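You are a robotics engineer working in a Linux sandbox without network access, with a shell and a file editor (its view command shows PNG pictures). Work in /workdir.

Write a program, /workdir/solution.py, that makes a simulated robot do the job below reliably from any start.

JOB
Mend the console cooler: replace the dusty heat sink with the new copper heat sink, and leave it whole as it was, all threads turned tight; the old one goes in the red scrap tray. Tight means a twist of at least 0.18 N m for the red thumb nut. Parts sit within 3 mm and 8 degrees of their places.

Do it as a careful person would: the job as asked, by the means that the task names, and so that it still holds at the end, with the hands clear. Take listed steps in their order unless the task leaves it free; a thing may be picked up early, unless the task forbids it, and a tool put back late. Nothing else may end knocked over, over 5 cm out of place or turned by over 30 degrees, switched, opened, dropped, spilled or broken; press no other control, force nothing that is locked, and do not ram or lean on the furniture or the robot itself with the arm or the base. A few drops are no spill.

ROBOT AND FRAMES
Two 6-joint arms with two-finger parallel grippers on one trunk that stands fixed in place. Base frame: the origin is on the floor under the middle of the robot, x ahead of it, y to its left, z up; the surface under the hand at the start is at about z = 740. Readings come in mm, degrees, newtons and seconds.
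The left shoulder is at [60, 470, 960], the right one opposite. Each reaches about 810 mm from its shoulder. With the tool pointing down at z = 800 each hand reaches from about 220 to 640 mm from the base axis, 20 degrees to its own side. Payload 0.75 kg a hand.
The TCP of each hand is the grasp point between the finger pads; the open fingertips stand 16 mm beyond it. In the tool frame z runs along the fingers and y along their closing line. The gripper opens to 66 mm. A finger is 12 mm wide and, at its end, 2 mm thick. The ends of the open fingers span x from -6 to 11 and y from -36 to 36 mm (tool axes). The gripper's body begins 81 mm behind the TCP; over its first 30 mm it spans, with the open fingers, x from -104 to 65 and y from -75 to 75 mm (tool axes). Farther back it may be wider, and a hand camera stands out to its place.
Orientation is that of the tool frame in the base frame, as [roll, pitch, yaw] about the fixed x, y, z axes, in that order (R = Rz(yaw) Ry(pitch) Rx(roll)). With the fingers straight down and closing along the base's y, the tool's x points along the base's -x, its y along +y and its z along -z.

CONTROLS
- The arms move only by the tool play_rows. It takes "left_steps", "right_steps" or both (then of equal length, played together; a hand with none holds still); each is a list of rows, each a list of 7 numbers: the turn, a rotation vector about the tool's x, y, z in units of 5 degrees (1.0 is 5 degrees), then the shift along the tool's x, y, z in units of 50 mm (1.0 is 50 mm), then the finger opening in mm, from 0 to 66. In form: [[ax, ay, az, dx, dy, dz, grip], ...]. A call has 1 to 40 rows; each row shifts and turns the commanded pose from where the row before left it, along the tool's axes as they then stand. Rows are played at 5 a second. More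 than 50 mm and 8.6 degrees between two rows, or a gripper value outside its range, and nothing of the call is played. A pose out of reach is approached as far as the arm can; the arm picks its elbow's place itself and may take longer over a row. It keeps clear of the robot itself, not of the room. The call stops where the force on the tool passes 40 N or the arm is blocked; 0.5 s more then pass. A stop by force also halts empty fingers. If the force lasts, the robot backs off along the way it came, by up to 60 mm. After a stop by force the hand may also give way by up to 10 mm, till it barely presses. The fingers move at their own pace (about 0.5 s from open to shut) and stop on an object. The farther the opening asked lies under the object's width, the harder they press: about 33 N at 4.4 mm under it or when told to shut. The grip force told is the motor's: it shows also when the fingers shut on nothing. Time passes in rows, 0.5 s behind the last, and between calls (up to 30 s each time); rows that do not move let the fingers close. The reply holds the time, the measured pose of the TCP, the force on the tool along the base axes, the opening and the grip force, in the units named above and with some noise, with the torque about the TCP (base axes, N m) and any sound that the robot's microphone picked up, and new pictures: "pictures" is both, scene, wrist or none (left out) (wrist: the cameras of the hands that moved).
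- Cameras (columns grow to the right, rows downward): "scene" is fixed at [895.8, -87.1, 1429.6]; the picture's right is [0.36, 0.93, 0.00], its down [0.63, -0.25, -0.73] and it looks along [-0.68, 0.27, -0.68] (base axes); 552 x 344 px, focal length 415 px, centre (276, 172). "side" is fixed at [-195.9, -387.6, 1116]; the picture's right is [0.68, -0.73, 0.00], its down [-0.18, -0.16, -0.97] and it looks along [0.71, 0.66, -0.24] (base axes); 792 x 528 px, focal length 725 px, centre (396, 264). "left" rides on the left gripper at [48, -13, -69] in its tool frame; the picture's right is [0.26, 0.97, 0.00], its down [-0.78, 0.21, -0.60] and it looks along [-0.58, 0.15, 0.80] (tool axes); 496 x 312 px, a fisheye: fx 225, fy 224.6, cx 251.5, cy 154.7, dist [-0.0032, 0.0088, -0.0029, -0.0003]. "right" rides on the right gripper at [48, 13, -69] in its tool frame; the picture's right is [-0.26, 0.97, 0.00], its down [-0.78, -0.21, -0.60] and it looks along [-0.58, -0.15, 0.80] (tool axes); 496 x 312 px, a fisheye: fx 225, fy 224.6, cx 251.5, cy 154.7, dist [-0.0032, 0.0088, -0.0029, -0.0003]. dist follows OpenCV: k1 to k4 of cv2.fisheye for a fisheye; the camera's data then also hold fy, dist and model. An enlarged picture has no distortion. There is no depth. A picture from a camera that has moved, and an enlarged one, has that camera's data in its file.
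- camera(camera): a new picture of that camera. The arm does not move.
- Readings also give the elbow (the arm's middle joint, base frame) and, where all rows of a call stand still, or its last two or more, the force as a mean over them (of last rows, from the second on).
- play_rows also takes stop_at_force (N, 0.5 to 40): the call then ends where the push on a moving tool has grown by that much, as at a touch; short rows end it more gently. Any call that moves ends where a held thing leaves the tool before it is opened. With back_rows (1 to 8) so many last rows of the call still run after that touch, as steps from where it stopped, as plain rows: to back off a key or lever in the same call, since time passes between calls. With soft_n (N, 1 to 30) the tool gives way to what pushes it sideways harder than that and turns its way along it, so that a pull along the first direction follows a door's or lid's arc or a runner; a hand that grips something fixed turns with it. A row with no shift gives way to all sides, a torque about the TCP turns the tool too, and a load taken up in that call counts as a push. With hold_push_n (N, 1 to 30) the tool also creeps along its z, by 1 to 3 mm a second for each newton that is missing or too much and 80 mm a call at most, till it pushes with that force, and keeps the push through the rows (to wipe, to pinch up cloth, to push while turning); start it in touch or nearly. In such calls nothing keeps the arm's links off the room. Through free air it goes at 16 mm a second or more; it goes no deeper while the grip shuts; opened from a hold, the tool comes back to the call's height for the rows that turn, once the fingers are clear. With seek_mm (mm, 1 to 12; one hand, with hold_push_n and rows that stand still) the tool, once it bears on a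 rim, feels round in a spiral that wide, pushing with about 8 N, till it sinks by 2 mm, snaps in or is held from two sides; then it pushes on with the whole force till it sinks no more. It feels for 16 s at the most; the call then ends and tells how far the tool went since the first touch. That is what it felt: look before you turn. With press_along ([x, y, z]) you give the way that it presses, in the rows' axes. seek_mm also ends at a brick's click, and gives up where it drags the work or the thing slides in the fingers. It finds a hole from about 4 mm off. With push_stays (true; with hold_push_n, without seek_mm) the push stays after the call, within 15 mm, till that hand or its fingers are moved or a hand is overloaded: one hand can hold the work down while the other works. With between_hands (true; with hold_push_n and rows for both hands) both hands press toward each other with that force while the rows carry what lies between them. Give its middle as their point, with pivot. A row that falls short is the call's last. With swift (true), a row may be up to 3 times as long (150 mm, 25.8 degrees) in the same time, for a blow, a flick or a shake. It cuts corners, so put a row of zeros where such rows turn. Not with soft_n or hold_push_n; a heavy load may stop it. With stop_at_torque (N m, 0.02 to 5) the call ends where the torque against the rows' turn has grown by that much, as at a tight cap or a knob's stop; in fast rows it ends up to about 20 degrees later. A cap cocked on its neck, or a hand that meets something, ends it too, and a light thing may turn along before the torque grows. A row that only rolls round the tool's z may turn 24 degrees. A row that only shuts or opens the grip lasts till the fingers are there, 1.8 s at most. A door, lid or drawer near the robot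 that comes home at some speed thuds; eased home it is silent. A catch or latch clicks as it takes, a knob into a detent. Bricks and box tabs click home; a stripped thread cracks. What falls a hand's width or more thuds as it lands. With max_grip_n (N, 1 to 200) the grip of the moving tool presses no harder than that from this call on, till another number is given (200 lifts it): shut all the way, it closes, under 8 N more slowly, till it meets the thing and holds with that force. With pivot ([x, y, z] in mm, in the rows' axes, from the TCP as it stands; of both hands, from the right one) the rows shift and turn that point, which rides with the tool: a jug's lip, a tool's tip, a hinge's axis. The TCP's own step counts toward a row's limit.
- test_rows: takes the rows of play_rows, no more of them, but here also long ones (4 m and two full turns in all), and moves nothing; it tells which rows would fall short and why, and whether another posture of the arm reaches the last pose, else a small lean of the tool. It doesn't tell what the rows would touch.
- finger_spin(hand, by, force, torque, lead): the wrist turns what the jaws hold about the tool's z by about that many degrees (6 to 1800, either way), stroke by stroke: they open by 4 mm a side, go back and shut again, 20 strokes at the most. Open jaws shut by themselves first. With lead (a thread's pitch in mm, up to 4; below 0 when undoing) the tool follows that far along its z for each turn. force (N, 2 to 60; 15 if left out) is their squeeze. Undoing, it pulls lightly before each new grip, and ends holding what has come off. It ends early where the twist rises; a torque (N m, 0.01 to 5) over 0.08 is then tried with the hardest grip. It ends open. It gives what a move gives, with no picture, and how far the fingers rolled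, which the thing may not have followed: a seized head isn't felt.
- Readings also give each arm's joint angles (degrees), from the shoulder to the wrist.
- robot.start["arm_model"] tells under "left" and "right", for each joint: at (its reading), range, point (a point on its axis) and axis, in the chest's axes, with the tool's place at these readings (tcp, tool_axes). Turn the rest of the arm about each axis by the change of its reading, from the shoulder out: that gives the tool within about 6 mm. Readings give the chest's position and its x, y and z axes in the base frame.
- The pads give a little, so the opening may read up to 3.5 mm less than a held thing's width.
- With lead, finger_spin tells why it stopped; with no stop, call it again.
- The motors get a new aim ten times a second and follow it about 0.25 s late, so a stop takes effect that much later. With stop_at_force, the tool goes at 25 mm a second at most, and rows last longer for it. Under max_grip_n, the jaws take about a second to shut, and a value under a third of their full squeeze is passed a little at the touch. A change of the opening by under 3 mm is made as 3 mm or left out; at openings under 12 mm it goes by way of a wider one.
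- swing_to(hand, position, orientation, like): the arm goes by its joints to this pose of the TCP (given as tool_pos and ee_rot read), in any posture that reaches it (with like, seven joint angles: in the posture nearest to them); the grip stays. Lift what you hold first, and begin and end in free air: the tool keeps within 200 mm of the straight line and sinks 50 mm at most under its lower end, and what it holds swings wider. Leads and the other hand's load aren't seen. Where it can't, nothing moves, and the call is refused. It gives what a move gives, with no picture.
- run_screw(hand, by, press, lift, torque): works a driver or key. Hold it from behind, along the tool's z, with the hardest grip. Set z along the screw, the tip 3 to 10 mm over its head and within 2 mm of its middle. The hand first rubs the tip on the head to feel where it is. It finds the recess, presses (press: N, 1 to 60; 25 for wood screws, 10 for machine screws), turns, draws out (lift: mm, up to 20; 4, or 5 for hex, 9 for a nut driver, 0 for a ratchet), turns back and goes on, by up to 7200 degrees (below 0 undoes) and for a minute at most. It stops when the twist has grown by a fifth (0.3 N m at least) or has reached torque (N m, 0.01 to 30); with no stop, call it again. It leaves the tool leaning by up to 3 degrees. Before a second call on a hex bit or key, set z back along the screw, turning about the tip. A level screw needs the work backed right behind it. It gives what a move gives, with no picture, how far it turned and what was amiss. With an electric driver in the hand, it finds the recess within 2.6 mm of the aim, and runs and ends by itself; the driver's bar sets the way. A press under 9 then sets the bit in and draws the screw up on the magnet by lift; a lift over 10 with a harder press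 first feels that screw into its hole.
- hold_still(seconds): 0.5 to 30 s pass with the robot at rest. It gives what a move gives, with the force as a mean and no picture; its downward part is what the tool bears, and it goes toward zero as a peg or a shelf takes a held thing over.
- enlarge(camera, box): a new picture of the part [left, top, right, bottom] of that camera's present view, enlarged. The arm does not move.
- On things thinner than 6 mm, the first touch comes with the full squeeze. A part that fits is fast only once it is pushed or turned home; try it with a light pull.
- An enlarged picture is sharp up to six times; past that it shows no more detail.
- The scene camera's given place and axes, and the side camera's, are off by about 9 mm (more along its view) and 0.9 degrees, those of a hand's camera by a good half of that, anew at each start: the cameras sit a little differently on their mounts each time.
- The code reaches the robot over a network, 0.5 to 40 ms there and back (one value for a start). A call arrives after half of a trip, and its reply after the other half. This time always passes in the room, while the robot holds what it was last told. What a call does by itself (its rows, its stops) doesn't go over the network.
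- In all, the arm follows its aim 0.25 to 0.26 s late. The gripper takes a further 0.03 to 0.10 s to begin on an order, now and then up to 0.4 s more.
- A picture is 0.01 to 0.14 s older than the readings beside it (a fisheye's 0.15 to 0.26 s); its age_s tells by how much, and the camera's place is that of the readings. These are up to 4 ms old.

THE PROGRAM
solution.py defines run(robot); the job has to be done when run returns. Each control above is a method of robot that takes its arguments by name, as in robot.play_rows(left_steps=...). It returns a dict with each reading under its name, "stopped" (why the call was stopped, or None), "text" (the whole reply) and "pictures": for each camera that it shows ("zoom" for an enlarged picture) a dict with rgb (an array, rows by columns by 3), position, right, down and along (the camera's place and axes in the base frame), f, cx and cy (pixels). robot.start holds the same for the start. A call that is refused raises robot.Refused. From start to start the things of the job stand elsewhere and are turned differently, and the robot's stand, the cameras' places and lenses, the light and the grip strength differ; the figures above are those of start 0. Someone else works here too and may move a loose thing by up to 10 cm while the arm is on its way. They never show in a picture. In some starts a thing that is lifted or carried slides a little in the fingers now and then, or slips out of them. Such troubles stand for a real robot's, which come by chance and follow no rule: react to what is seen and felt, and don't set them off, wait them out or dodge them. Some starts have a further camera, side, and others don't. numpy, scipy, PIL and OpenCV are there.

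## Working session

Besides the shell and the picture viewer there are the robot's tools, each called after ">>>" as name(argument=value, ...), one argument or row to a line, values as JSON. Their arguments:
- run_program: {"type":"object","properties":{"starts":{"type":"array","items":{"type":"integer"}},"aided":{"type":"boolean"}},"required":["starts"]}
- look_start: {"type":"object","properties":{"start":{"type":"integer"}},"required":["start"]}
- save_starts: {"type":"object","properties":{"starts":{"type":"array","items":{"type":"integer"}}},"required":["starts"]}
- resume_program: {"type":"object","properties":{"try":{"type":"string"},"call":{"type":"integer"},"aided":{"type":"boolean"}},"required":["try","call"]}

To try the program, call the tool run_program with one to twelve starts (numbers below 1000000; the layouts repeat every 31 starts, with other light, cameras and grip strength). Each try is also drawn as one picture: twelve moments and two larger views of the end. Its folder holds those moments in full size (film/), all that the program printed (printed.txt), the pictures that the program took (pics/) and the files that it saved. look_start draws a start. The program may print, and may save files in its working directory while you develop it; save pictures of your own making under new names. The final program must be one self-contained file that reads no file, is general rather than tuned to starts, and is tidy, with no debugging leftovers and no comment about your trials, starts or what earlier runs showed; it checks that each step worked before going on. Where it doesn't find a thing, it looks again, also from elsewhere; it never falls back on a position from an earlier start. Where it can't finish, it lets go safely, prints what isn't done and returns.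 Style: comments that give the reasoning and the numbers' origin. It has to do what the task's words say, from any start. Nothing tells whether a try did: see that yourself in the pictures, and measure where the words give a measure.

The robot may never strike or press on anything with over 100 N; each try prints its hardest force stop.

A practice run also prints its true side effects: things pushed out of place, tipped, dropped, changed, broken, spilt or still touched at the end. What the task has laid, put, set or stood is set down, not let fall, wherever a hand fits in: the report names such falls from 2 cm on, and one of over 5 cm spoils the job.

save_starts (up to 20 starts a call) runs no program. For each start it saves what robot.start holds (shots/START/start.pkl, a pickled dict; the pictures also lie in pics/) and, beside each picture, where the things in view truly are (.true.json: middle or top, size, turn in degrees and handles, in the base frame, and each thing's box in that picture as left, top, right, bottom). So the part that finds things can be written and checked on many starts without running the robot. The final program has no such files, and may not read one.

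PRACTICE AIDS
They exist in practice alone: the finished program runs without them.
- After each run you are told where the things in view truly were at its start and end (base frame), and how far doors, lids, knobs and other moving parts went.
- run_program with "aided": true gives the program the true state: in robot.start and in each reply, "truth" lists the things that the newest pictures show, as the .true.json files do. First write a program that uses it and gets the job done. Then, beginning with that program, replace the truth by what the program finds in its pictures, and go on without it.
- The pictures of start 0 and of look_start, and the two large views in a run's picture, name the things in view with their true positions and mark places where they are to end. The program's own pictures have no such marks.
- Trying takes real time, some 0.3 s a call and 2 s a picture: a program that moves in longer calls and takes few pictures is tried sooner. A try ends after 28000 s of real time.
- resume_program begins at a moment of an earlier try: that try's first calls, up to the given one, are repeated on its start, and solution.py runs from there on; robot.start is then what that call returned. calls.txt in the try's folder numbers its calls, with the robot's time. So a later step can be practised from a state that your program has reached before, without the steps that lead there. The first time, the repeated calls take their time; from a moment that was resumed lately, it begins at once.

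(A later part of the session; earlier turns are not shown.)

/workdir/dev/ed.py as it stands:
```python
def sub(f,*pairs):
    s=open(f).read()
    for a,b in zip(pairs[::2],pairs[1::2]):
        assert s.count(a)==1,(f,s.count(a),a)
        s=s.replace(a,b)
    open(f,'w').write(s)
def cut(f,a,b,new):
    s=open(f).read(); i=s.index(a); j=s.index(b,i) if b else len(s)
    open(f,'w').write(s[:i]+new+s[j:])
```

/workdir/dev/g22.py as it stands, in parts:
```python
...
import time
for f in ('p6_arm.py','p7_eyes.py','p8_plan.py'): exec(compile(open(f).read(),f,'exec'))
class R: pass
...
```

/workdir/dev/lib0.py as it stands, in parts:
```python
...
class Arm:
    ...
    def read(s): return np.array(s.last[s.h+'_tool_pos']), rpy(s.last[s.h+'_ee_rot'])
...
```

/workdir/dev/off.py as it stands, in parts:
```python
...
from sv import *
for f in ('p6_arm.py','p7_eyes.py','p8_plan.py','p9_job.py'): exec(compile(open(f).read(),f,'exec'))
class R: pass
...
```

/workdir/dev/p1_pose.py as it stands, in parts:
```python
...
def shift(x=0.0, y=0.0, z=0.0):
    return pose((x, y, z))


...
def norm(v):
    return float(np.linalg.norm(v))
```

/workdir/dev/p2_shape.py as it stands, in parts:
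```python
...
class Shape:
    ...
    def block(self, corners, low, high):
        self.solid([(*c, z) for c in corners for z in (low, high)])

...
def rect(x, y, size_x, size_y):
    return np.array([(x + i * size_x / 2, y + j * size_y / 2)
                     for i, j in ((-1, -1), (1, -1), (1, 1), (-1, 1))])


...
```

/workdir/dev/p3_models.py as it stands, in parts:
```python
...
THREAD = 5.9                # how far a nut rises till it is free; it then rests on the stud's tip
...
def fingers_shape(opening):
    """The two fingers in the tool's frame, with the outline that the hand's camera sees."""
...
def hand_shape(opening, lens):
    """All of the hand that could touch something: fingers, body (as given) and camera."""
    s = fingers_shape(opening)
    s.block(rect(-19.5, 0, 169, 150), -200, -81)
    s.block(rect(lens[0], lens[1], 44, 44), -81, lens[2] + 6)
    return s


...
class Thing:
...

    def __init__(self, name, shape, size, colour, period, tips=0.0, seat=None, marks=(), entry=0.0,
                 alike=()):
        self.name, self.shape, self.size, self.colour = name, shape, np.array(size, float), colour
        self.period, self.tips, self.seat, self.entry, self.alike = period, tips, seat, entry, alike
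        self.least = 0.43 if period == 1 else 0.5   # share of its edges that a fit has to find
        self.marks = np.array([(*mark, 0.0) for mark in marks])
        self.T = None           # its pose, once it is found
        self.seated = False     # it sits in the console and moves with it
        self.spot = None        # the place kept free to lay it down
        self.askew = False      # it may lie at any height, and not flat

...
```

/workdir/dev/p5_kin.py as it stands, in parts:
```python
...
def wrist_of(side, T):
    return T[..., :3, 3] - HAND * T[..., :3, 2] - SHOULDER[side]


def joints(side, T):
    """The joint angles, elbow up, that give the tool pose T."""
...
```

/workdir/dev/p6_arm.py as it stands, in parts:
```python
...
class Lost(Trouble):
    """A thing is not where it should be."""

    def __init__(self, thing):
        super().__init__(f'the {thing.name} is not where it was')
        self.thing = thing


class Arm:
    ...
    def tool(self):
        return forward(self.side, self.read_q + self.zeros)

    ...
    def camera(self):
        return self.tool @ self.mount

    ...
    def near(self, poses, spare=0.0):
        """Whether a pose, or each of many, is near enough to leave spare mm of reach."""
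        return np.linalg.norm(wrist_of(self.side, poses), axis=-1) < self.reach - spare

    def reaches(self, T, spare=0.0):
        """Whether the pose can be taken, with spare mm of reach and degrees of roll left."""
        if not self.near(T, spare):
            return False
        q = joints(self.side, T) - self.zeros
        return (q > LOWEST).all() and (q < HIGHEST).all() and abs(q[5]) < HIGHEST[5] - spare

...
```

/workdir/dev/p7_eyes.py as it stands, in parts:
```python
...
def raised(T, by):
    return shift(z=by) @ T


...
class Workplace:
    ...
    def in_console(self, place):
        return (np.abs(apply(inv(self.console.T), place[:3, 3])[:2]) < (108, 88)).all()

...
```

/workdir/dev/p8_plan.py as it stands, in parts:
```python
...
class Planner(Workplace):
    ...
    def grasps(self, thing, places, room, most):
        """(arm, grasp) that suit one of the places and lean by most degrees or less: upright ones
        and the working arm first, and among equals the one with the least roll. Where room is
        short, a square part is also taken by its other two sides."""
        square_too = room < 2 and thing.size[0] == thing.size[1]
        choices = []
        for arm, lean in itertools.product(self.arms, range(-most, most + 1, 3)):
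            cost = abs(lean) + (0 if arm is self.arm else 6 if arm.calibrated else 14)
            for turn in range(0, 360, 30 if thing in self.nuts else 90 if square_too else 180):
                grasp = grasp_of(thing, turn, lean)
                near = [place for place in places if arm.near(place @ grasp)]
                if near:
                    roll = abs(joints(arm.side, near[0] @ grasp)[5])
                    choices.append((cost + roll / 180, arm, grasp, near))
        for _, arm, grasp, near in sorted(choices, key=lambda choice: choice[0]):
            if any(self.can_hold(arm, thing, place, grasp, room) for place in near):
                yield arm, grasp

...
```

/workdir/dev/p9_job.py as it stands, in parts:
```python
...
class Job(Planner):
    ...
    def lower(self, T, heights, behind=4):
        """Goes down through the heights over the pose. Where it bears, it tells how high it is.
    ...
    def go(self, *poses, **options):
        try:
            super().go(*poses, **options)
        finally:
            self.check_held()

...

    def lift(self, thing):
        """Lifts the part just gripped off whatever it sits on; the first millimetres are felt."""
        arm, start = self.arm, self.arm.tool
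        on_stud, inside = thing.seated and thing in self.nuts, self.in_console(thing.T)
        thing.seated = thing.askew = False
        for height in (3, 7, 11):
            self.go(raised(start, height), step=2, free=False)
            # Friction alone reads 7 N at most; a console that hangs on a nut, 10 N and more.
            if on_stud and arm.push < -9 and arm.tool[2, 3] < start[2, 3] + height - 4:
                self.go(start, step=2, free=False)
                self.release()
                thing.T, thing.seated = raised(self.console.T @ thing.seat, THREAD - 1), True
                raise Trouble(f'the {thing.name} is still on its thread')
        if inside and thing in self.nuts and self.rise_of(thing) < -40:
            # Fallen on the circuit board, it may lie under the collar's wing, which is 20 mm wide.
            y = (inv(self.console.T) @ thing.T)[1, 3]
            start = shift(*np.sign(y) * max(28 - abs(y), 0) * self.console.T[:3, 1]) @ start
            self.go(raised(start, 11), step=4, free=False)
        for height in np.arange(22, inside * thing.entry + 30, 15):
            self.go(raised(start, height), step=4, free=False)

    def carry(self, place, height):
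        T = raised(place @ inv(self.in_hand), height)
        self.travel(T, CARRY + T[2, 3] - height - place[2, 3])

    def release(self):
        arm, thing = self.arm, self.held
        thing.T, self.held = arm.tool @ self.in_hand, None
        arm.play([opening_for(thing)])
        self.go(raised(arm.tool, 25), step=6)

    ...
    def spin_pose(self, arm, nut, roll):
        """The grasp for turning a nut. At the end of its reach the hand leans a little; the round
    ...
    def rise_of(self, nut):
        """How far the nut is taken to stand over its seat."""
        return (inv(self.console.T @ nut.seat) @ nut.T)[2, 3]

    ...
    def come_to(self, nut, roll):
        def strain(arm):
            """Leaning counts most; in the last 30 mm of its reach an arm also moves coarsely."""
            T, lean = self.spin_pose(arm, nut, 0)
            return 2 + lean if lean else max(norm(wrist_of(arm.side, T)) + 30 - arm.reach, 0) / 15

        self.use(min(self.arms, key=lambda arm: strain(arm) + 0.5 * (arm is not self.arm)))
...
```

```bash
cd /workdir/runs; grep -n "STEP\|RECOVER\|plan\|grip" 052_start371/log.txt | cut -c1-200 | tail -70
```

```text
114: 242   368   plan clamp bar right lean 0 [ 555. -216.  740.] -126 True
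117: 253   380   grip 15.1 19.3 [-0.1, -1.3, 0.9] [ 416.  -117.9  848.3]
126: 274   404 STEP take off the fan
127: 274   404   plan fan right lean 0 [ 482. -302.  740.] -51 True
130: 287   418   grip 49.1 18.3 [1.3, 2.6, -0.5] [ 416.5 -117.2  836.8]
139: 308   442 STEP take off the air collar
140: 308   442   plan air collar right lean 0 [ 305. -489.  740.] 159 True
143: 319   456   grip 53.1 19.5 [5.3, 4.5, -1.1] [ 416.9 -115.9  823.8]
154: 341   483 STEP put the dusty heat sink in the tray
155: 341   483   plan dusty heat sink left lean 36 [602.  49. 756.] -96 True
157: 365   524   plan dusty heat sink left lean 36 [602.  49. 756.] -126 True
160: 376   538   grip 53.6 18.3 [-2.4, 5.6, 0.1] [ 408.6 -116.7  800.9]
171: 403   566 STEP fit the copper heat sink
172: 403   566   plan copper heat sink right lean 0 [ 414. -118.  767.] 67 True
173: 405   573   plan copper heat sink right lean 0 [ 414. -118.  767.] 67 True
177: 418   587   grip 53.6 18.1 [-3.0, -1.8, 0.5] [ 362.1 -315.5  784.6]
187: 444   612 STEP fit the air collar
188: 444   612   plan air collar right lean 0 [ 415. -121.  803.] -114 True
192: 457   628   grip 53.1 17.1 [-0.5, -0.2, 0.2] [ 308.3 -490.6  760.7]
202: 489   661 STEP fit the fan
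203: 489   661   plan fan right lean 0 [ 415. -121.  815.] -114 True
207: 502   676   grip 49.1 18.1 [0.0, 0.2, 0.9] [ 481.6 -300.7  760.1]
217: 526   700 STEP fit the clamp bar
218: 526   700   plan clamp bar right lean 0 [ 415. -121.  830.] -114 True
222: 539   714   grip 15.1 19.3 [-5.0, -3.6, -0.2] [ 558.7 -212.7  758.8]
232: 565   741 STEP screw on the first thumb nut
233: 565   741   plan first thumb nut right lean 0 [434. -77. 839.] -24 True
237: 584   760   grip 26.3 19.1 [2.6, 0.7, 0.9] [ 391.2 -414.2  763.2]
243: 590   768 RECOVER the first thumb nut is not where it was | console 405 -120 801 y-114 t0; copper 410 -121 787 y66 t0; collar 409 -122 813 y-114 t0; fan 409 -122 822 y-114 t0; bar 409 -121 834 y-
249: 603   780   plan first thumb nut right lean 0 [434. -76. 839.] -24 True
253: 616   794   grip 26.8 18.9 [3.3, 1.1, -0.5] [ 435.8 -354.9  761.7]
264: 651   834   grip 27.0 9.1 [2.1, 3.4, 0.0] [434.  -77.3 863.3]
269: 660   848   grip 26.6 9.4 [0.1, 0.6, 1.0] [433.5 -77.3 864.8]
274: 667   860   grip 26.6 9.7 [5.4, 5.7, 1.9] [434.4 -76.8 861.7]
279: 675   872   grip 26.6 9.4 [-4.6, -5.7, 0.9] [435.3 -76.1 861.3]
284: 682   884   grip 26.6 9.3 [3.0, 4.4, -0.6] [434.3 -77.  860.7]
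289: 691   898   grip 26.6 10.0 [0.2, 0.2, -0.9] [434.3 -76.6 859.2]
293: 700   910   grip 26.6 32.9 [7.6, 7.4, 2.7] [434.4 -76.7 859.5]
298: 720   932 STEP screw on the second thumb nut
299: 720   932   plan second thumb nut right lean 0 [ 396. -165.  839.] -114 True
301: 724   937 RECOVER the second thumb nut is not where it was | console 405 -120 801 y-114 t0; copper 410 -121 787 y66 t0; collar 409 -122 813 y-114 t0; fan 409 -122 822 y-114 t0; bar 409 -121 834 y
305: 732   946   plan second thumb nut right lean 0 [ 396. -165.  839.] -114 True
307: 736   952 RECOVER the second thumb nut is not where it was | console 405 -120 801 y-114 t0; copper 410 -121 787 y66 t0; collar 409 -122 813 y-114 t0; fan 409 -122 822 y-114 t0; bar 409 -121 834 y
312: 746   961   plan second thumb nut right lean 0 [ 396. -165.  839.] -144 True
316: 759   979   grip 31.7 18.6 [-0.7, -1.1, -0.5] [ 337.1 -116.1  783.4]
317: 759   979 RECOVER the second thumb nut is not where it was | console 405 -120 801 y-114 t0; copper 410 -121 787 y66 t0; collar 410 -122 813 y-114 t0; fan 410 -122 822 y-114 t0; bar 410 -121 834 y
323: 772   993   plan second thumb nut right lean 0 [ 396. -164.  839.] -144 True
327: 786  1012   grip 31.5 17.8 [-3.0, -1.6, -3.3] [ 336.7 -116.5  784.5]
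328: 786  1012 RECOVER the second thumb nut is not where it was | console 405 -120 801 y-114 t0; copper 410 -121 787 y66 t0; collar 410 -122 813 y-114 t0; fan 410 -122 822 y-114 t0; bar 410 -121 834 y
334: 799  1026   plan second thumb nut right lean 0 [ 396. -165.  839.] -144 True
338: 812  1044   grip 31.0 17.8 [-4.2, -2.7, -1.5] [ 337.2 -118.6  785.6]
339: 812  1044 RECOVER the second thumb nut is not where it was | console 405 -120 801 y-114 t0; copper 410 -121 787 y66 t0; collar 410 -122 813 y-114 t0; fan 410 -121 822 y-114 t0; bar 410 -121 834 y
345: 825  1059   plan second thumb nut right lean 0 [ 396. -164.  839.] -144 True
349: 838  1076   grip 31.0 18.0 [-3.7, -3.0, -1.9] [ 337.4 -118.4  784.6]
350: 838  1076 RECOVER the second thumb nut is not where it was | console 405 -120 801 y-113 t0; copper 410 -121 787 y66 t0; collar 410 -122 813 y-114 t0; fan 410 -122 822 y-113 t0; bar 410 -121 834 y
356: 851  1091   plan second thumb nut right lean 0 [ 396. -164.  839.] -144 True
360: 864  1104   grip 35.8 19.0 [-1.5, -0.7, -0.3] [ 339.7 -120.4  784. ]
361: 864  1104 RECOVER the second thumb nut is not where it was | console 405 -120 801 y-113 t0; copper 410 -121 787 y66 t0; collar 410 -122 813 y-113 t0; fan 410 -122 822 y-113 t0; bar 410 -121 834 y
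367: 877  1119   plan second thumb nut right lean 3 [ 397. -165.  839.] -144 True
371: 890  1137   grip 30.6 19.5 [-2.0, -1.5, -2.8] [ 338.1 -118.   786.5]
372: 890  1137 RECOVER the second thumb nut is not where it was | console 406 -120 801 y-113 t0; copper 410 -121 787 y67 t0; collar 411 -121 813 y-113 t0; fan 412 -121 822 y-113 t0; bar 411 -121 834 y
378: 903  1152   plan second thumb nut right lean 0 [ 397. -165.  839.] -143 True
382: 916  1169   grip 30.8 18.1 [-0.6, 1.2, 0.0] [ 337.5 -119.6  784.3]
383: 916  1169 RECOVER the second thumb nut is not where it was | console 406 -120 801 y-113 t0; copper 410 -121 787 y67 t0; collar 411 -121 813 y-113 t0; fan 412 -121 822 y-113 t0; bar 411 -121 834 y
389: 929  1184   plan second thumb nut right lean 0 [ 397. -165.  839.] -53 True
393: 942  1198   grip 26.3 19.3 [-2.3, -2.9, 0.1] [ 339.2 -119.3  786.9]
407: 979  1240   grip 15.7 2.6 [0.8, 1.1, -0.3] [ 396.4 -165.4  865.7]
410:    say('STEP',name); W.persist(*step)
424:    self.grip_nut(nut, force)
426:  File "solution.py", line 1786, in grip_nut
```

```bash
cd /workdir/runs; sed -n '56,113p;232,252p;298,316p' 052_start371/log.txt | cut -c1-330 | grep -v "rolled\|rise\|fit p.* console"; cat 052_start371/printed.txt | tail -20 | cut -c1-300
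```

```text
 132   205   lift miss [-0.3 -0.1 -2.2] [5.5, 6.0, -5.1] 26.5
 133   206   lift miss [-1.3 -0.9 -2.9] [2.3, 0.5, -5.6] 26.5
 134   208   lift miss [-0.9 -1.8 -2.5] [0.1, 0.8, -5.9] 26.5
 135   209   lift miss [-1.6 -1.6 -3.7] [0.1, 1.1, -6.2] 26.5
 136   210   lift miss [-1.7 -0.7 -3.1] [-0.2, -0.2, -4.6] 26.5
 140   217   held p27 first thumb nut 0.63 189 moved [-0.1  0.1  1.1  0.   0.  -0. ]
 146   224   lower None 37:38.2(-0.4,0.1)4 29:29.4(0.5,0.1)4 21:21.0(-0.4,-1.5)4 13:14.9(0.5,-1.1)4 5:5.8(0.1,0.1)4
 150   228   lower 0.0 2:2.4(0.6,-1.0)3 -1:0.2(0.8,-0.8)7 -4:0.0(1.2,-0.8)16 -7:0.1(1.2,-0.7)-1
 152   230 STEP take off the second thumb nut
 163   248   grip 26.5 32.7 [-0.1, 0.4, -0.5] [ 394.9 -165.5  858.9]
 167   256   fit p29 second thumb nut 0.68 212 moved [-0.1 -0.  -0.   0.1 -0.  -0. ]
 170   260   grip 26.6 9.6 [0.4, -0.5, 0.0] [ 396.  -164.2  860. ]
 174   268   fit p30 second thumb nut 0.65 212 moved [ 0.2 -0.6 -0.7 -0.  -0.   0. ]
 180   274   grip 26.6 10.1 [1.9, 2.9, 0.1] [ 396.2 -163.9  862.1]
 184   282   fit p31 second thumb nut 0.68 212 moved [ 0.2 -0.7 -0.6 -0.   0.  -0. ]
 187   286   grip 26.6 9.9 [-3.3, -1.8, -0.3] [ 395.6 -164.9  861.8]
 191   294   fit p32 second thumb nut 0.66 212 moved [ 0.1 -0.9 -0.6 -0.   0.  -0. ]
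 193   297   grip 26.6 9.9 [4.3, 4.1, 0.6] [ 395.4 -164.7  862.7]
 197   305   fit p33 second thumb nut 0.65 212 moved [ 0.1 -0.2 -0.5  0.1  0.   0. ]
 199   308   grip 26.6 10.1 [-0.2, 0.5, 0.5] [ 395.4 -164.8  863.7]
 203   316   fit p34 second thumb nut 0.65 212 moved [-0.2 -0.2 -0.3  0.1  0.1  0. ]
 205   319   grip 26.6 10.0 [-0.5, -0.5, -0.3] [ 395.4 -164.6  864.7]
 209   327   fit p35 second thumb nut 0.71 212 moved [-0.4 -0.1 -0.3 -0.  -0.   0. ]
 210   328   plan second thumb nut right lean 0 [ 433. -355.  740.] -111 True
 219   342   lower None 2:0.7(0.0,-0.2)1 0:0.6(0.0,-0.2)2
 221   344   grip 26.8 19.4 [-1.6, -3.1, -0.3] [ 395.2 -165.   866. ]
 222   345   lift miss [-0.   0.1 -0.8] [1.6, 1.4, -6.6] 26.8
 223   346   lift miss [-0.7 -0.7 -2.2] [0.8, 0.4, -6.1] 26.8
 224   348   lift miss [-0.  -0.5 -1.1] [0.3, -0.4, -6.1] 26.8
 225   349   lift miss [-0.3 -0.5 -0.3] [0.4, 0.0, -5.9] 26.8
 226   350   lift miss [ 0.1  0.1 -1.4] [0.5, 0.4, -5.6] 26.8
 230   355   held p37 second thumb nut 0.62 187 moved [-0.6  0.2 -1.1 -0.1 -0.2  0. ]
 236   361   lower None 37:36.5(0.3,0.4)3 29:29.1(-0.3,0.3)3 21:20.9(0.7,0.7)3 13:12.5(0.2,0.3)3 5:4.3(0.1,0.6)2
 240   365   lower -0.2 2:1.4(0.4,-0.0)3 -1:0.5(0.7,0.1)9 -4:-0.2(1.9,0.5)13 -7:-0.2(1.9,0.6)-1
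 242   368 STEP take off the clamp bar
 565   741 STEP screw on the first thumb nut
 565   741   plan first thumb nut right lean 0 [434. -77. 839.] -24 True
 569   746   fit p71 first thumb nut 0.60 214 moved [ 0.5 -0.5  1.8 -0.2  0.4 -0.3]
 572   749   fit p72 first thumb nut 0.63 212 moved [-0.4 -0.1  0.  -0.1  0.1  0. ]
 576   753   lower None 2:2.1(0.4,0.4)4 0:0.1(1.5,0.8)3
 584   760   grip 26.3 19.1 [2.6, 0.7, 0.9] [ 391.2 -414.2  763.2]
 585   761   lift miss [0.2 0.1 1. ] [4.4, 1.5, -5.8] 26.3
 586   762   lift miss [ 0.1 -0.1  0.6] [3.9, 1.6, -6.6] 26.3
 587   762   lift miss [-0.3  0.1  0. ] [5.1, 0.6, -5.8] 26.3
 588   764   lift miss [0.3 0.4 0.2] [0.4, 0.2, -6.9] 26.3
 590   768    TEXT stopped in row 13 (right hand): the held thing left the tool; the commanded pose is now the measured one ['heard: thud']
 590   768 RECOVER the first thumb nut is not where it was | console 405 -120 801 y-114 t0; copper 410 -121 787 y66 t0; collar 409 -122 813 y-114 t0; fan 409 -122 822 y-114 t0; bar 409 -121 834 y-113 t0; nut 334 -119 776 y14 t176; nut 430 -355 747 y48 t0; dusty  600 46 772 y-126 t0; tray 595 49 766 y-126 t0
 592   771   lift miss [-0.6  0.   5.3] [0.4, 1.4, -4.5] 12.1
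 597   774   fit p73 first thumb nut 0.24 218 moved [-0.9  0.9 -0.3 -0.1 -0.1 -0. ]
 601   779   cand p74 first thumb nut [('0.52', 432, -348), ('0.51', 339, -118), ('0.28', 341, -144), ('0.27', 534, -63), ('0.03', 540, 11), ('0.03', 560, -3)]
 603   780   fit p75 first thumb nut 0.69 222 moved [-0.1 -1.5  8.6  2.2  2.3  0.1]
 603   780   plan first thumb nut right lean 0 [434. -76. 839.] -24 True
 607   786   fit p76 first thumb nut 0.62 214 moved [ 3.5 -4.  -5.8 -0.3 -0.9  0.1]
 610   788   fit p77 first thumb nut 0.55 211 moved [-0.4  0.3 -0.7 -0.4  0.   0. ]
 614   792   lower None 2:1.5(-0.6,-0.3)5 0:0.1(-0.4,-0.5)4
 720   932 STEP screw on the second thumb nut
 720   932   plan second thumb nut right lean 0 [ 396. -165.  839.] -114 True
 724   937   fit p88 second thumb nut 0.08 214 moved [ 2.2 -2.1 -0.1 -0.1 -0.1 -0. ]
 724   937 RECOVER the second thumb nut is not where it was | console 405 -120 801 y-114 t0; copper 410 -121 787 y66 t0; collar 409 -122 813 y-114 t0; fan 409 -122 822 y-114 t0; bar 409 -121 834 y-113 t0; nut 334 -119 776 y14 t176; nut 428 -78 846 y89 t0; dusty  600 46 772 y-126 t0; tray 595 49 766 y-126 t0
 725   939   lift miss [0.9 0.3 3.4] [0.4, -0.6, -6.5] 65.5
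 730   945   cand p89 second thumb nut [('0.26', 343, -176), ('0.14', 340, -134), ('0.02', 420, -153), ('0.02', 325, -159), ('0.02', 355, -156), ('0.02', 393, -173)]
 732   946   fit p90 second thumb nut 0.45 221 moved [-3.2 -1.   2.5 -0.1  3.   0.4]
 732   946   plan second thumb nut right lean 0 [ 396. -165.  839.] -114 True
 736   952   fit p91 second thumb nut 0.32 213 moved [  1.1 -11.1  -5.7  -2.3   2.4  -0.6]
 736   952 RECOVER the second thumb nut is not where it was | console 405 -120 801 y-114 t0; copper 410 -121 787 y66 t0; collar 409 -122 813 y-114 t0; fan 409 -122 822 y-114 t0; bar 409 -121 834 y-113 t0; nut 334 -119 776 y14 t176; nut 428 -78 846 y89 t0; dusty  600 46 772 y-126 t0; tray 595 49 766 y-126 t0
 740   955   fit p92 second thumb nut 0.35 216 moved [-3.4 -1.1  1.6 -0.   0.1  0. ]
 744   960   cand p93 second thumb nut [('0.53', 337, -118), ('0.33', 478, -32), ('0.32', 325, -143), ('0.30', 516, -61), ('0.17', 496, -47), ('0.02', 343, -140)]
 746   961   fit p94 second thumb nut 0.56 221 moved [ 0.3 -1.  -0.2 -2.8 -2.6  0.3]
 746   961   plan second thumb nut right lean 0 [ 396. -165.  839.] -144 True
 750   966   fit p95 second thumb nut 0.55 214 moved [-1.5  1.4 -5.3  0.9 -0.1 -0. ]
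 753   969   fit p96 second thumb nut 0.55 212 moved [ 0.1 -0.1 -0.4 -0.1  0.1 -0. ]
 757   972   lower None 2:1.2(-0.1,0.3)3 0:-1.4(-0.5,-0.2)3
 759   979   grip 31.7 18.6 [-0.7, -1.1, -0.5] [ 337.1 -116.1  783.4]
Trying again: the first thumb nut is not where it was
Trying again: the second thumb nut is not where it was
Trying again: the second thumb nut is not where it was
Trying again: the second thumb nut is not where it was
Trying again: the second thumb nut is not where it was
Trying again: the second thumb nut is not where it was
Trying again: the second thumb nut is not where it was
Trying again: the second thumb nut is not where it was
Trying again: the second thumb nut is not where it was
Trying again: the second thumb nut is not where it was
screw on the second thumb nut
^^^^^^^^^^^^^^^^^^^^^^^^^^^^^^^^^^^
  File "solution.py", line 1793, in stroke
    self.grip_nut(nut, force)
    ~~~~~~~~~~~~~^^^^^^^^^^^^
  File "solution.py", line 1786, in grip_nut
    raise Trouble(f'the fingers missed the {nut.name}')
<run_path>.Trouble: the fingers missed the second thumb nut

cpu 64.85189612100001
```

```bash
cd /workdir/runs; cat > /tmp/drops.py <<'E'
import glob,re,os
n=0; rows=[]
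for d in sorted(glob.glob('0[2-9]*_start*')):
    f=d+'/log.txt'
    if not os.path.exists(f): continue
    t=open(f).read()
    if 'INJECT' in t: continue
    n+=1
    L=t.split('\n'); step=''
    for i,l in enumerate(L):
        if 'STEP' in l: step=l.split('STEP')[1]
        if 'left the tool' in l and 'TEXT' in l or ('thud' in l):
            r=next((x for x in L[i:i+3] if 'RECOVER' in x),'')
            tl=[x.strip() for x in r.split('|')[-1].split(';') if re.search(r't(\d+)$',x) and int(re.search(r't(\d+)$',x).group(1))>4]
            print(d,step,'thud' in l,'row',re.findall(r'row (\d+)',l)[:1],tl)
print(n)
E
python3 /tmp/drops.py
```

```text
020_start0  tighten the first thumb nut False row ['14'] []
022_start0  tighten the thumb nuts False row ['4'] []
022_start0  tighten the thumb nuts False row ['4'] []
035_start1  fit the clamp bar False row ['2'] []
035_start1  fit the clamp bar False row ['2'] []
035_start18  take off the second thumb nut False row ['5'] []
035_start25  take off the first thumb nut False row ['4'] []
035_start25  take off the first thumb nut False row ['11'] []
035_start5  fit the copper heat sink False row ['3'] ['copper 278 -435 763 y38 t15']
036_start31  screw on the second thumb nut False row ['14'] []
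036_start31  screw on the second thumb nut False row ['5'] []
036_start31  screw on the second thumb nut False row ['7'] []
036_start31  screw on the second thumb nut False row ['5'] []
036_start32  take off the first thumb nut False row ['9'] []
036_start4  take off the first thumb nut False row ['5'] []
036_start4  take off the first thumb nut False row ['8'] []
036_start4  take off the first thumb nut False row ['6'] []
036_start4  take off the first thumb nut False row ['6'] []
036_start4  take off the first thumb nut False row ['5'] []
036_start4  take off the first thumb nut False row ['6'] []
041_start20  take off the second thumb nut False row ['5'] []
042_start20  take off the air collar False row ['4'] []
042_start6033  put the dusty heat sink in the tray False row ['4'] ['copper 529 -214 766 y82 t21']
049_start160  put the dusty heat sink in the tray False row ['4'] ['copper 274 -432 764 y39 t17', 'dusty  360 -134 790 y-133 t7']
049_start173  screw on the first thumb nut False row ['5'] []
050_start158  take off the fan True row ['14'] []
050_start193  fit the clamp bar False row ['3'] []
050_start203  take off the clamp bar True row ['10'] []
051_start312  take off the clamp bar False row ['4'] []
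051_start321  fit the clamp bar False row ['1'] []
051_start327  put the dusty heat sink in the tray False row ['26'] []
051_start328  take off the second thumb nut False row ['7'] []
051_start328  screw on the second thumb nut False row ['7'] []
051_start340  take off the clamp bar False row ['4'] []
052_start354  fit the fan False row ['26'] []
052_start363  fit the copper heat sink False row ['4'] []
052_start369  take off the clamp bar False row ['7'] []
052_start371  screw on the first thumb nut True row ['13'] ['nut 334 -119 776 y14 t176']
052_start371  screw on the second thumb nut False row ['3'] []
122
```

```bash
cd /workdir/runs; cat > /tmp/col.py <<'E'
import glob,re,os,numpy as np
rows=[]
for d in sorted(glob.glob('0[4-9]*_start*')):
    f=d+'/log.txt'
    if not os.path.exists(f): continue
    t=open(f).read()
    if 'INJECT' in t: continue
    for part in ('air collar','clamp bar','fan'):
        m=re.search(r'STEP take off the %s(.*?)STEP'%part,t,re.S)
        if not m: continue
        s=m.group(1).split('held p')[0].split('RECOVER')[0]
        v=[(list(map(float,a.split())),list(map(float,b.split(',')))) for a,b in re.findall(r'lift miss \[(.*?)\] \[(.*?)\]',s)]
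        if not v: continue
        lean=re.search(r'(left|right) lean (\d+)',s)
        rows.append((part,min(f[2] for m,f in v),min(m[2] for m,f in v),d,lean.group(0),' '.join('%.0f/%.0f'%(m[2],f[2]) for m,f in v)))
for part in ('air collar','clamp bar','fan'):
    r=[x for x in rows if x[0]==part]; print(part,len(r))
    for x in sorted(r,key=lambda x:x[1]+x[2])[:9]: print('  ',x[3:])
E
python3 /tmp/col.py
```

```text
air collar 85
   ('052_start359', 'left lean 0', '-1/-4 -2/-7 -2/-6 -6/-8 -8/-10 -10/-9 -13/-14')
   ('049_start173', 'left lean 0', '-0/-4 -5/-4 -6/-9 -8/-6 -8/-9 -8/-10 -6/-4')
   ('045_start131', 'right lean 0', '-3/-4 -4/-7 -5/-6 -4/-7 -6/-8 -7/-7 -7/-7')
   ('049_start156', 'right lean 0', '-2/-7 -3/-8 -4/-8 -3/-8 -4/-8 -3/-8 -6/-6')
   ('041_start20', 'right lean 0', '2/-4 -6/-4 -3/-4 -7/-5 -6/-7 -5/-5 -5/-4')
   ('040_start7', 'right lean 0', '-3/-5 -5/-7 -5/-7 -5/-8 -6/-7 -6/-6 -6/-6')
   ('052_start361', 'right lean 3', '0/-4 -4/-7 -0/-3 -5/-6 -5/-8 -5/-5 -1/-5')
   ('042_start11089', 'right lean 3', '-2/-5 -4/-7 -5/-7 -3/-6 -5/-8 -3/-7 -4/-6')
   ('051_start337', 'right lean 0', '1/-4 -4/-3 -5/-6 -5/-6 -5/-6 -7/-5 -6/-6')
clamp bar 87
   ('042_start20', 'right lean 3', '-2/-6 -6/-8 -4/-4 -8/-8 -7/-4')
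   ('040_start30', 'right lean 0', '-3/-5 -6/-7 -6/-7 -6/-6 -5/-6')
   ('041_start49', 'left lean 0', '-2/-6 -3/-8 2/-1 -4/-9 -1/-5')
   ('041_start20', 'right lean 0', '-2/-0 -5/-4 -6/-6 -7/-5 -7/-6')
   ('040_start9', 'left lean 0', '-3/-5 -6/-7 -5/-6 -5/-5 -6/-7')
   ('042_start11089', 'right lean 3', '-2/-5 -4/-8 -4/-7 -3/-8 -2/-5')
   ('051_start340', 'right lean 0', '0/-3 -4/-7 -5/-8 -1/-0')
   ('049_start165', 'right lean 6', '-3/-3 -4/-7 -4/-7 -3/-6 -5/-7')
   ('040_start7', 'right lean 0', '-3/-4 -5/-6 -5/-7 -5/-7 -5/-6')
fan 86
   ('051_start321', 'right lean 0', '-2/-4 -4/-5 -4/-5 -5/-6 -8/-6')
   ('049_start173', 'left lean 0', '-3/-3 -5/-5 -2/-2 -7/-6 -7/-5')
   ('045_start131', 'right lean 0', '-3/-5 -4/-6 -3/-6 -3/-7 -5/-6')
   ('041_start27', 'right lean 0', '-1/-3 -5/-5 -5/-6 -6/-6 -6/-6')
   ('052_start344', 'right lean 0', '-1/-3 -5/-6 -4/-7 -4/-7 -3/-5')
   ('040_start12', 'left lean 0', '-2/-3 -3/-8 -2/-6 -3/-6 -4/-6')
   ('042_start9068', 'left lean 0', '-2/-5 -2/-5 -4/-7 -4/-6 -4/-7')
   ('052_start361', 'right lean 0', '-0/-3 -2/-5 -2/-4 -6/-6 -3/-1')
   ('050_start156', 'right lean 15', '-2/-5 -1/-4 -3/-4 -5/-5 -5/-6')
```

```bash
cd /workdir/dev; mkdir -p bak3; cp p*.py bak3/; cat > /tmp/e1.py <<'E'
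exec(open('ed.py').read())
sub('p3_models.py','''    """All of the hand that could touch something: fingers, body (as given) and camera."""
    s = fingers_shape(opening)
''','''    """All of the hand that could touch something: fingers, the 7 mm that they sweep as they shut,
    body (as given) and camera."""
    s = fingers_shape(opening)
    for side in (1, -1):
        s.block(rect(2.85, side * (opening / 2 - 3.5), 9.9, 7), 6, 16)
''')
sub('p6_arm.py','''    def __init__(self, thing):
        super().__init__(f'the {thing.name} is not where it was')
''','''    def __init__(self, thing, how='is not where it was'):
        super().__init__(f'the {thing.name} {how}')
''','''    def reaches(self, T, spare=0.0):''','''    def stretch(self, T):
        """How far the pose lies within the last 30 mm of reach, where the arm moves coarsely."""
        return max(norm(wrist_of(self.side, T)) + 30 - self.reach, 0)

    def reaches(self, T, spare=0.0):''')
sub('p8_plan.py','''        """(arm, grasp) that suit one of the places and lean by most degrees or less: upright ones
        and the working arm first, and among equals the one with the least roll. Where room is
        short, a square part is also taken by its other two sides."""''',
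'''        """(arm, grasp) that suit one of the places and lean by most degrees or less. Upright ones
        and the working arm come first, unless it is stretched: a degree of lean eases that by up to
        3.5 mm. Where room is short, a square part is also taken by its other two sides."""''',
'''                    roll = abs(joints(arm.side, near[0] @ grasp)[5])
                    choices.append((cost + roll / 180, arm, grasp, near))
''','''                    T = raised(near[0] @ grasp, thing.entry)
                    roll = abs(joints(arm.side, T)[5])
                    choices.append((cost + arm.stretch(T) / 2 + roll / 180, arm, grasp, near))
''')
cut('p9_job.py','    def lift(self, thing):','    def carry(self','''    def lift(self, thing):
        """Lifts the part just gripped off whatever it sits on. One that catches on a stud would
        take the console along, so it is put back."""
        arm, start, thing.askew = self.arm, self.arm.tool, False
        on_studs, inside, thing.seated = thing.seated, self.in_console(thing.T), False
        for height in (3, 7, 11, *range(22, inside * thing.entry + 30, 15)):
            if height == 22 and inside and thing in self.nuts and self.rise_of(thing) < -40:
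                # Fallen on the circuit board, it may lie under the collar's wing, which is 20 mm wide.
                y = (inv(self.console.T) @ thing.T)[1, 3]
                start = shift(*np.sign(y) * max(28 - abs(y), 0) * self.console.T[:3, 1]) @ start
                self.go(raised(start, 11), step=4, free=False)
            step = 2 if height < 22 else 4
            self.go(raised(start, height), step=step, free=False)
            # Friction alone reads 8 N at most; a console that hangs on the part, 10 N and more.
            if on_studs and arm.push < -9 and arm.tool[2, 3] < start[2, 3] + height - 2 * step:
                self.lower(start, np.linspace(arm.tool[2, 3] - start[2, 3], 0, height // 4 + 2)[1:])
                self.release()
                thing.T = raised(self.console.T @ thing.seat, (THREAD - 1) * (thing in self.nuts))
                raise Lost(thing, 'hangs on a stud')

''')
sub('p9_job.py','''            """Leaning counts most; in the last 30 mm of its reach an arm also moves coarsely."""
            T, lean = self.spin_pose(arm, nut, 0)
            return 2 + lean if lean else max(norm(wrist_of(arm.side, T)) + 30 - arm.reach, 0) / 15
''','''            """Leaning counts more than any stretch."""
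            T, lean = self.spin_pose(arm, nut, 0)
            return 2 + lean if lean else arm.stretch(T) / 15
''')
sub('p3_models.py','marks=(), entry=0.0,','marks=(), entry=0,')
E
python3 g22.py > /tmp/g22_old.txt 2>&1; python3 /tmp/e1.py; cat v.py | head -20; python3 g22.py > /tmp/g22_new.txt 2>&1; diff /tmp/g22_old.txt /tmp/g22_new.txt | grep '^[<>]' | sed 's/([-0-9,]*)//g' | sort -k2,2n -s
```

```text
import pickle,sys,glob,json,os
import functools
for _f in sorted(glob.glob('/workdir/dev/p[0-5]*_*.py')): exec(compile(open(_f).read(),_f,'exec'))
np.set_printoptions(precision=2,suppress=True,linewidth=170)
def reading(r,h):
    T=np.eye(4); T[:3,:3]=Rotation.from_euler('xyz',r[h+'_ee_rot'],degrees=True).as_matrix(); T[:3,3]=r[h+'_tool_pos']; return T
def draw(view,items,scale=2,img=None):
    im=cv2.resize(view.rgb[...,::-1],None,fx=scale,fy=scale,interpolation=cv2.INTER_CUBIC) if img is None else img
    for (shape,T,others),col in zip(items,[(0,255,0),(255,0,255),(0,255,255),(255,255,0),(0,128,255),(255,128,0),(0,0,255)]*3):
        p,t,_=seen_edges(view,shape,T,others)
        for u in view.project(p): cv2.circle(im,tuple(np.rint(((u+.5)*scale-.5)*16).astype(int)),14,col,-1,cv2.LINE_AA,4)
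    return im
def grid(ims,cols,out='/tmp/m.png'):
    h=max(i.shape[0] for i in ims); w=max(i.shape[1] for i in ims)
    W=np.zeros((h*((len(ims)+cols-1)//cols),w*cols,3),np.uint8)
    for k,i in enumerate(ims): W[h*(k//cols):h*(k//cols)+i.shape[0],w*(k%cols):w*(k%cols)+i.shape[1]]=i
    cv2.imwrite(out,W)
< 1 r0 r0 r0 r0 r0 | tray r0>r30 | cu r0 | r0 r0 r0 r0 r0 6s
> 1 r0 r0 r0 r0 r0 | tray r0>r30 | cu r0 | r0 r0 r0 r0 r0 7s
< 2 r6 r0 r0 r0 r0 | tray l0 | cu r0 | r0 r0 r0 r6 r0 6s
> 2 r12 r0 r0 r0 r0 | tray l0 | cu r0 | r0 r0 r0 r6 r0 6s
< 4 l0 l0 l0 l0 l0 | tray l0 | cu r12 | l0 l0 l0 l0 l0 6s
> 4 l0 l3 l0 l0 l0 | tray l0 | cu r12 | l0 l0 l0 l0 l0 6s
< 10 r0 r0 r0 r0 r0 | tray r21 | cu r0 | r0 r0 r0 r0 r0 9s
> 10 r0 r0 r0 r0 r0 | tray r21 | cu r0 | r0 r0 r0 r0 r0 10s
< 11 l0 l6 l0 l0 l0 | tray l0 | cu r0 | l0 l0 l0 l0 l6 6s
> 11 l0 l12 l0 l0 l0 | tray l0 | cu r0 | l0 l0 l0 l0 l6 6s
< 13 l0 l0 l0 l0 l0 | tray l0 | cu l9 | l0 l0 l0 l0 l0 6s
> 13 l0 l0 l0 l0 l0 | tray l0 | cu l15 | l0 l0 l0 l0 l0 6s
< 16 l0 l3 l0 l0 l0 | tray l0 | cu r6 | l0 l0 l0 l0 l3 6s
> 16 l0 l6 l0 l0 l0 | tray l0 | cu r6 | l0 l0 l0 l0 l3 6s
< 17 nospot fan r0 r0 r0 r12 r0 | tray r21 | cu r0 | r0 r6 r0 r0 r0 13s
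> 17 nospot fan r0 r0 r0 r12 r0 | tray r21 | cu r0 | r0 r12 r0 r0 r0 15s
< 18 l0 l12 l0 l0 l0 | tray l0 | cu r30 | l0 l0 l0 l0 l12 6s
> 18 l0 l15 l6 l3 l6 | tray l3 | cu r30 | l0 l0 l0 l0 l12 6s
< 20 l0 l3 l0 l0 l0 | tray l0 | cu r0 | l0 l0 l0 l0 l3 6s
> 20 l0 l6 l0 l0 l0 | tray l0 | cu r0 | l0 l0 l0 l0 l3 6s
< 21 l0 l3 l0 l0 l0 | tray l0 | cu r0 | l0 l0 l0 l0 l3 6s
> 21 l0 l6 l0 l0 l0 | tray l0 | cu r0 | l0 l0 l0 l0 l3 6s
< 22 l0 l0 l0 l0 l0 | tray l0 | cu r0 | l0 l0 l0 l0 l0 6s
> 22 l0 l6 l0 l0 l0 | tray l0 | cu r0 | l0 l0 l0 l0 l0 6s
< 23 l0 l0 l0 l0 l0 | tray l0 | cu r3 | l0 l0 l0 l0 l0 6s
> 23 l0 l6 l0 l0 l0 | tray l0 | cu r3 | l0 l0 l0 l0 l0 6s
< 26 l0 l0 l0 l0 l0 | tray l0 | cu r12 | l0 l0 l0 l0 l0 7s
> 26 l0 l0 l0 l0 l0 | tray l0 | cu r12 | l0 l0 l0 l0 l0 6s
< 27 r0 r0 r0 r0 r0 | tray l0 | cu r0 | r0 r0 r0 r0 r0 6s
> 27 r6 r0 r0 r0 r0 | tray l3 | cu r0 | r0 r0 r0 r0 r0 6s
< 28 l0 l3 l0 l0 l0 | tray l0 | cu r3 | l0 l0 l0 l0 l3 6s
> 28 l0 l6 l0 l0 l0 | tray l0 | cu r3 | l0 l0 l0 l0 l3 6s
< 29 l0 l3 l0 l0 l0 | tray l0 | cu r0 | l0 l0 l0 l0 l3 6s
> 29 l0 l9 l0 l0 l0 | tray l0 | cu r0 | l0 l0 l0 l0 l3 6s
```

```bash
cd /workdir/dev; cat p4_fit.py | sed -n 1,170p; cat g35.py | head -40
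```

```text
# ---------------------------------------------------------------------------
# Pictures, and fitting a shape's edges to them
# ---------------------------------------------------------------------------

class View:
    """One picture with its lens. Camera axes: x right, y down, z along the view."""

    def __init__(self, picture):
        self.rgb = np.asarray(picture['rgb'])[..., :3]
        self.f, self.centre = picture['f'], np.array([picture['cx'], picture['cy']]) - 0.5
        self.dist = picture.get('dist')
        self.told = np.eye(4)
        self.told[:3, :3] = Rotation.from_matrix(
            np.c_[picture['right'], picture['down'], picture['along']]).as_matrix()
        self.told[:3, 3] = picture['position']
        self.smooth = cv2.GaussianBlur(self.rgb.astype(np.float32), (0, 0), 0.6)

    def project(self, points):
        if self.dist is None:
            return self.centre + self.f * points[..., :2] / np.maximum(points[..., 2:], 1e-3)
        side = np.maximum(np.hypot(points[..., 0], points[..., 1]), 1e-9)
        angle = np.arctan2(side, points[..., 2])
        radius = angle * (1 + sum(k * angle ** (2 * i + 2) for i, k in enumerate(self.dist)))
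        return self.centre + self.f * points[..., :2] * (radius / side)[..., None]

    def shows(self, points, margin=4):
        pixels = self.project(points)
        size = np.array(self.rgb.shape[1::-1])
        return (points[..., 2] > 5) & ((pixels > margin) & (pixels < size - 1 - margin)).all(-1)


def sample(image, pixels):
    pixels = pixels.astype(np.float32)
    return cv2.remap(image, pixels[..., 0], pixels[..., 1], cv2.INTER_LINEAR,
                     borderMode=cv2.BORDER_REPLICATE)


def seen_edges(view, shape, T, others):
    """The shape's edge points and tangents that the view shows, in camera axes."""
    eye = inv(T)[:3, 3]
    points, tangents = shape.edges_from(eye)
    keep = view.shows(apply(T, points)) & ~shape.hides(eye, points, -0.15)
    points = apply(T, points)
    for other, place, grow in others:
        back = inv(place)
        keep &= ~other.hides(back[:3, 3], apply(back, points), grow)
    return points[keep], tangents[keep] @ T[:3, :3].T, keep


class Crossings:
    """The picture's edges along the normals of a shape's projected edge points."""

    STEP = 0.5      # pixels between samples of a normal

    def __init__(self, view, points, tangents, frame, reach):
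        pixels = view.project(points)
        along = view.project(points + 0.05 * tangents) - pixels
        along /= np.maximum(np.linalg.norm(along, axis=1, keepdims=True), 1e-9)
        normal = along[:, ::-1] * (1, -1)
        # Pixels that each point moves along its normal per mm or degree of the frame.
        moves = [np.tile(axis, (len(points), 1)) for axis in frame[:3, :3].T]
        moves += [np.cross(np.radians(axis), points - frame[:3, 3]) for axis in frame[:3, :3].T]
        self.slope = np.stack([((view.project(points + 0.02 * m) - pixels) * normal).sum(1) / 0.02
                               for m in moves], 1)
        self.offsets = np.arange(-reach, reach + 0.1, self.STEP)
        lines = pixels[:, None] + self.offsets[None, :, None] * normal[:, None]
        profile = sum(sample(view.smooth, lines + t * along[:, None]) for t in range(-2, 3)) / 5
        change = np.linalg.norm(ndimage.gaussian_filter1d(profile, 1.3, axis=1, order=1), axis=2)
        change /= self.STEP
        left, mid, right = change[:, :-2], change[:, 1:-1], change[:, 2:]
        peak = (mid > left) & (mid >= right)
        fine = 0.5 * (left - right) / np.minimum(left - 2 * mid + right, -1e-9)
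        self.where = self.offsets[1:-1] + self.STEP * np.clip(fine, -0.5, 0.5)
        # Contrast is taken relative to the brightness, so that dark parts count as well. Grain
        # gives about 0.01 a pixel, a clear edge 0.1 and more.
        contrast = mid / (profile[:, 1:-1].mean(2) + 40)
        self.strength = np.where(peak, contrast ** 2 / (contrast ** 2 + 0.04 ** 2), 0)

    def scores(self, steps, width):
        """How well the edges agree after each of the steps, blurred by width pixels."""
        table = self.strength.copy()
        for k in range(1, int(2.5 * width / self.STEP) + 1):
            faded = self.strength * np.exp(-0.5 * (k * self.STEP / width) ** 2)
            table[:, k:] = np.maximum(table[:, k:], faded[:, :-k])
            table[:, :-k] = np.maximum(table[:, :-k], faded[:, k:])
        table[:, 0] = table[:, -1] = 0
        column = np.rint((steps @ self.slope.T - self.offsets[1]) / self.STEP).astype(int)
        return table[np.arange(len(table)), np.clip(column, 0, table.shape[1] - 1)].sum(1)

    def nearest(self, step, width):
        """For each point its best edge near where the step takes it, and that edge's weight."""
        miss = self.where - (self.slope @ step)[:, None]
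        weight = self.strength * np.exp(-0.5 * (miss / width) ** 2)
        rows, best = np.arange(len(miss)), weight.argmax(1)
        return self.where[rows, best], weight[rows, best]


class Fit:
    """A fitted pose, and the share of its seen edge points that were found."""

    def __init__(self, T, share=0.0, count=0):
        self.T, self.share, self.count = T, share, count


def fit_shape(view, shape, guess, frame, sigma, others=()):
    """Pose of the shape in camera axes.

    The guess is taken to be off by sigma: three shifts along, and three turns about, the
    axes of frame. Others lists (shape, pose, grow) of what may stand in front. A random
    search on ever sharper edges finds the right neighbourhood, weighted least squares
    does the rest.
    """
    sigma = np.asarray(sigma, float)
    random = np.random.default_rng(0)
    total = np.zeros(6)

    def placed(step):
        return frame @ pose(step[:3], step[3:]) @ inv(frame) @ guess

    def look(reach):
        points, tangents, _ = seen_edges(view, shape, placed(total), others)
        if len(points) < 12:
            return None
        return Crossings(view, points, tangents, frame @ shift(*total[:3]), reach)

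    def settle(edges, step, widths):
        for width in widths:
            where, weight = edges.nearest(step, width)
            # Neighbouring points err together, so each counts as if off by 1.5 pixels.
            weighted = edges.slope.T * weight / 1.5 ** 2
            hessian = weighted @ edges.slope + np.diag(sigma ** -2)
            step = np.linalg.solve(hessian, weighted @ where - total / sigma ** 2)
        return step, weight

    edges = look(2)
    if edges is None:
        return Fit(guess)
    blur = float(np.median(np.linalg.norm(edges.slope * sigma, axis=1)))
    for share in (1.0, 0.4):
        edges = look(np.clip(3.5 * blur * share, 6, 70))
        if edges is None:
            return Fit(guess)
        scatter, steps = sigma * share, np.zeros((1, 6))
        width = max(0.35 * blur * share, 1.0)
        while True:
            steps = np.vstack([steps, steps[random.integers(len(steps), size=1500)]
                               + scatter * random.normal(size=(1500, 6))])
            score = edges.scores(steps, width) - (((total + steps) / sigma) ** 2).sum(1)
            steps = steps[np.argsort(-score)[:40]]
            if width <= 1.0:
                break
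            width, scatter = max(0.65 * width, 1.0), 0.55 * scatter
        steps = np.array([settle(edges, s, (2.5, 1.8, 1.3, 1.0))[0] for s in steps[::4]])
        total = total + steps[np.argmax(
            edges.scores(steps, 0.9) - (((total + steps) / sigma) ** 2).sum(1))]
    for _ in range(2):
        edges = look(5)
        if edges is None:
            return Fit(guess)
        step, weight = settle(edges, np.zeros(6), (1.2, 1.0, 0.9, 0.9))
        total = total + step
    return Fit(placed(total), float(weight.mean()), len(weight))

"shares of true and false fits, by thing"
from off import *
import collections
rows=collections.defaultdict(list)
NM={'thumb nut':'thumb nut','fan':'processor fan','air collar':'blue air collar','clamp bar':'clamp bar','dusty heat sink':'dusty heat sink','copper heat sink':'copper heat sink','scrap tray':'scrap tray'}
TH={t.name:t for t in make_things()}
for dd in sorted(glob.glob('/workdir/runs/0[345]*/log.pkl')):
    run=dd.split('/')[-2]
    if int(run[:3])<38: continue
    d=pickle.load(open(dd,'rb')); L=d['log']
    for f in d['fits']:
        key=next((k for k in NM if f['name'].endswith(k)),None)
        if not key or f['pose'] is None: continue
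        n=d['pics'][f['pic']][0]; t=L[n-1]['out'].get('truth')
        if t is None: continue
        t=t['things'] if isinstance(t,dict) else t
        P=apply(f['pose']@f['T'],(0,0,TH[f['name']].size[2]/2))
        e=min([norm(P[:2]-np.array(x['centre'][:2])) for x in t if NM[key] in x['name'] and 'centre' in x] or [99])
        rows[key].append((f['share'],e,run,f['pic'],int(P[2])))
pickle.dump(dict(rows),open('/tmp/shares.pkl','wb'))
for k,r in rows.items():
    tr=sorted(x for x in r if x[1]<15); fa=sorted((x for x in r if x[1]>=15),reverse=True)
    print(k,len(tr),len(fa)); print('  true low :',' '.join('%.2f(%s:%d z%d)'%(x[0],x[2].replace('_start','/'),x[3],x[4]) for x in tr[:22]))
    print('  false top:',' '.join('%.2f(%s:%d e%d)'%(x[0],x[2].replace('_start','/'),x[3],x[1]) for x in fa[:14]))
```

```bash
cd /workdir/dev; cat sv.py; python3 sv.py 052_start371 4 330 90n 94n 95n 96n 75n 76n 77n 72n
```

```text
"sv.py run cols size pics... : the logged pictures with their fits"
import functools
from v import *
def load(run):
    d=pickle.load(open(sorted(glob.glob('/workdir/runs/'+run+'*'))[0]+'/log.pkl','rb'))
    return d
def pic(d,k):
    p=dict(d['pics'][k][1]); p['rgb']=cv2.imdecode(p['rgb'],1); return p
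def render(d,k,size,fits=True):
    p=pic(d,k); im=np.clip((p['rgb'][...,::-1]/245.)**.7*255,0,255).astype(np.uint8); sc=size/im.shape[1]
    im=cv2.resize(im,None,fx=sc,fy=sc,interpolation=cv2.INTER_AREA if sc<1 else cv2.INTER_CUBIC); txt='p%d c%d'%(k,d['pics'][k][0])
    for f,col in zip([f for f in d['fits'] if f['pic']==k and fits],[(0,255,0),(255,0,255),(0,255,255),(255,255,0)]*3):
        for u in f['px'][::2]: cv2.circle(im,tuple(np.rint(((u+.5)*sc-.5)*16).astype(int)),11,col,-1,cv2.LINE_AA,4)
        txt+=' %s %.2f'%(f['name'].split()[0][:4]+f['name'].split()[-1][:3],f['share'])
    cv2.putText(im,txt,(4,14),0,.45,(0,255,255),1,cv2.LINE_AA); return im
if __name__=='__main__':
    d=load(sys.argv[1])
    grid([render(d,int(k.rstrip('n')),int(sys.argv[3]),k[-1]!='n') for k in sys.argv[4:]],int(sys.argv[2]))
```

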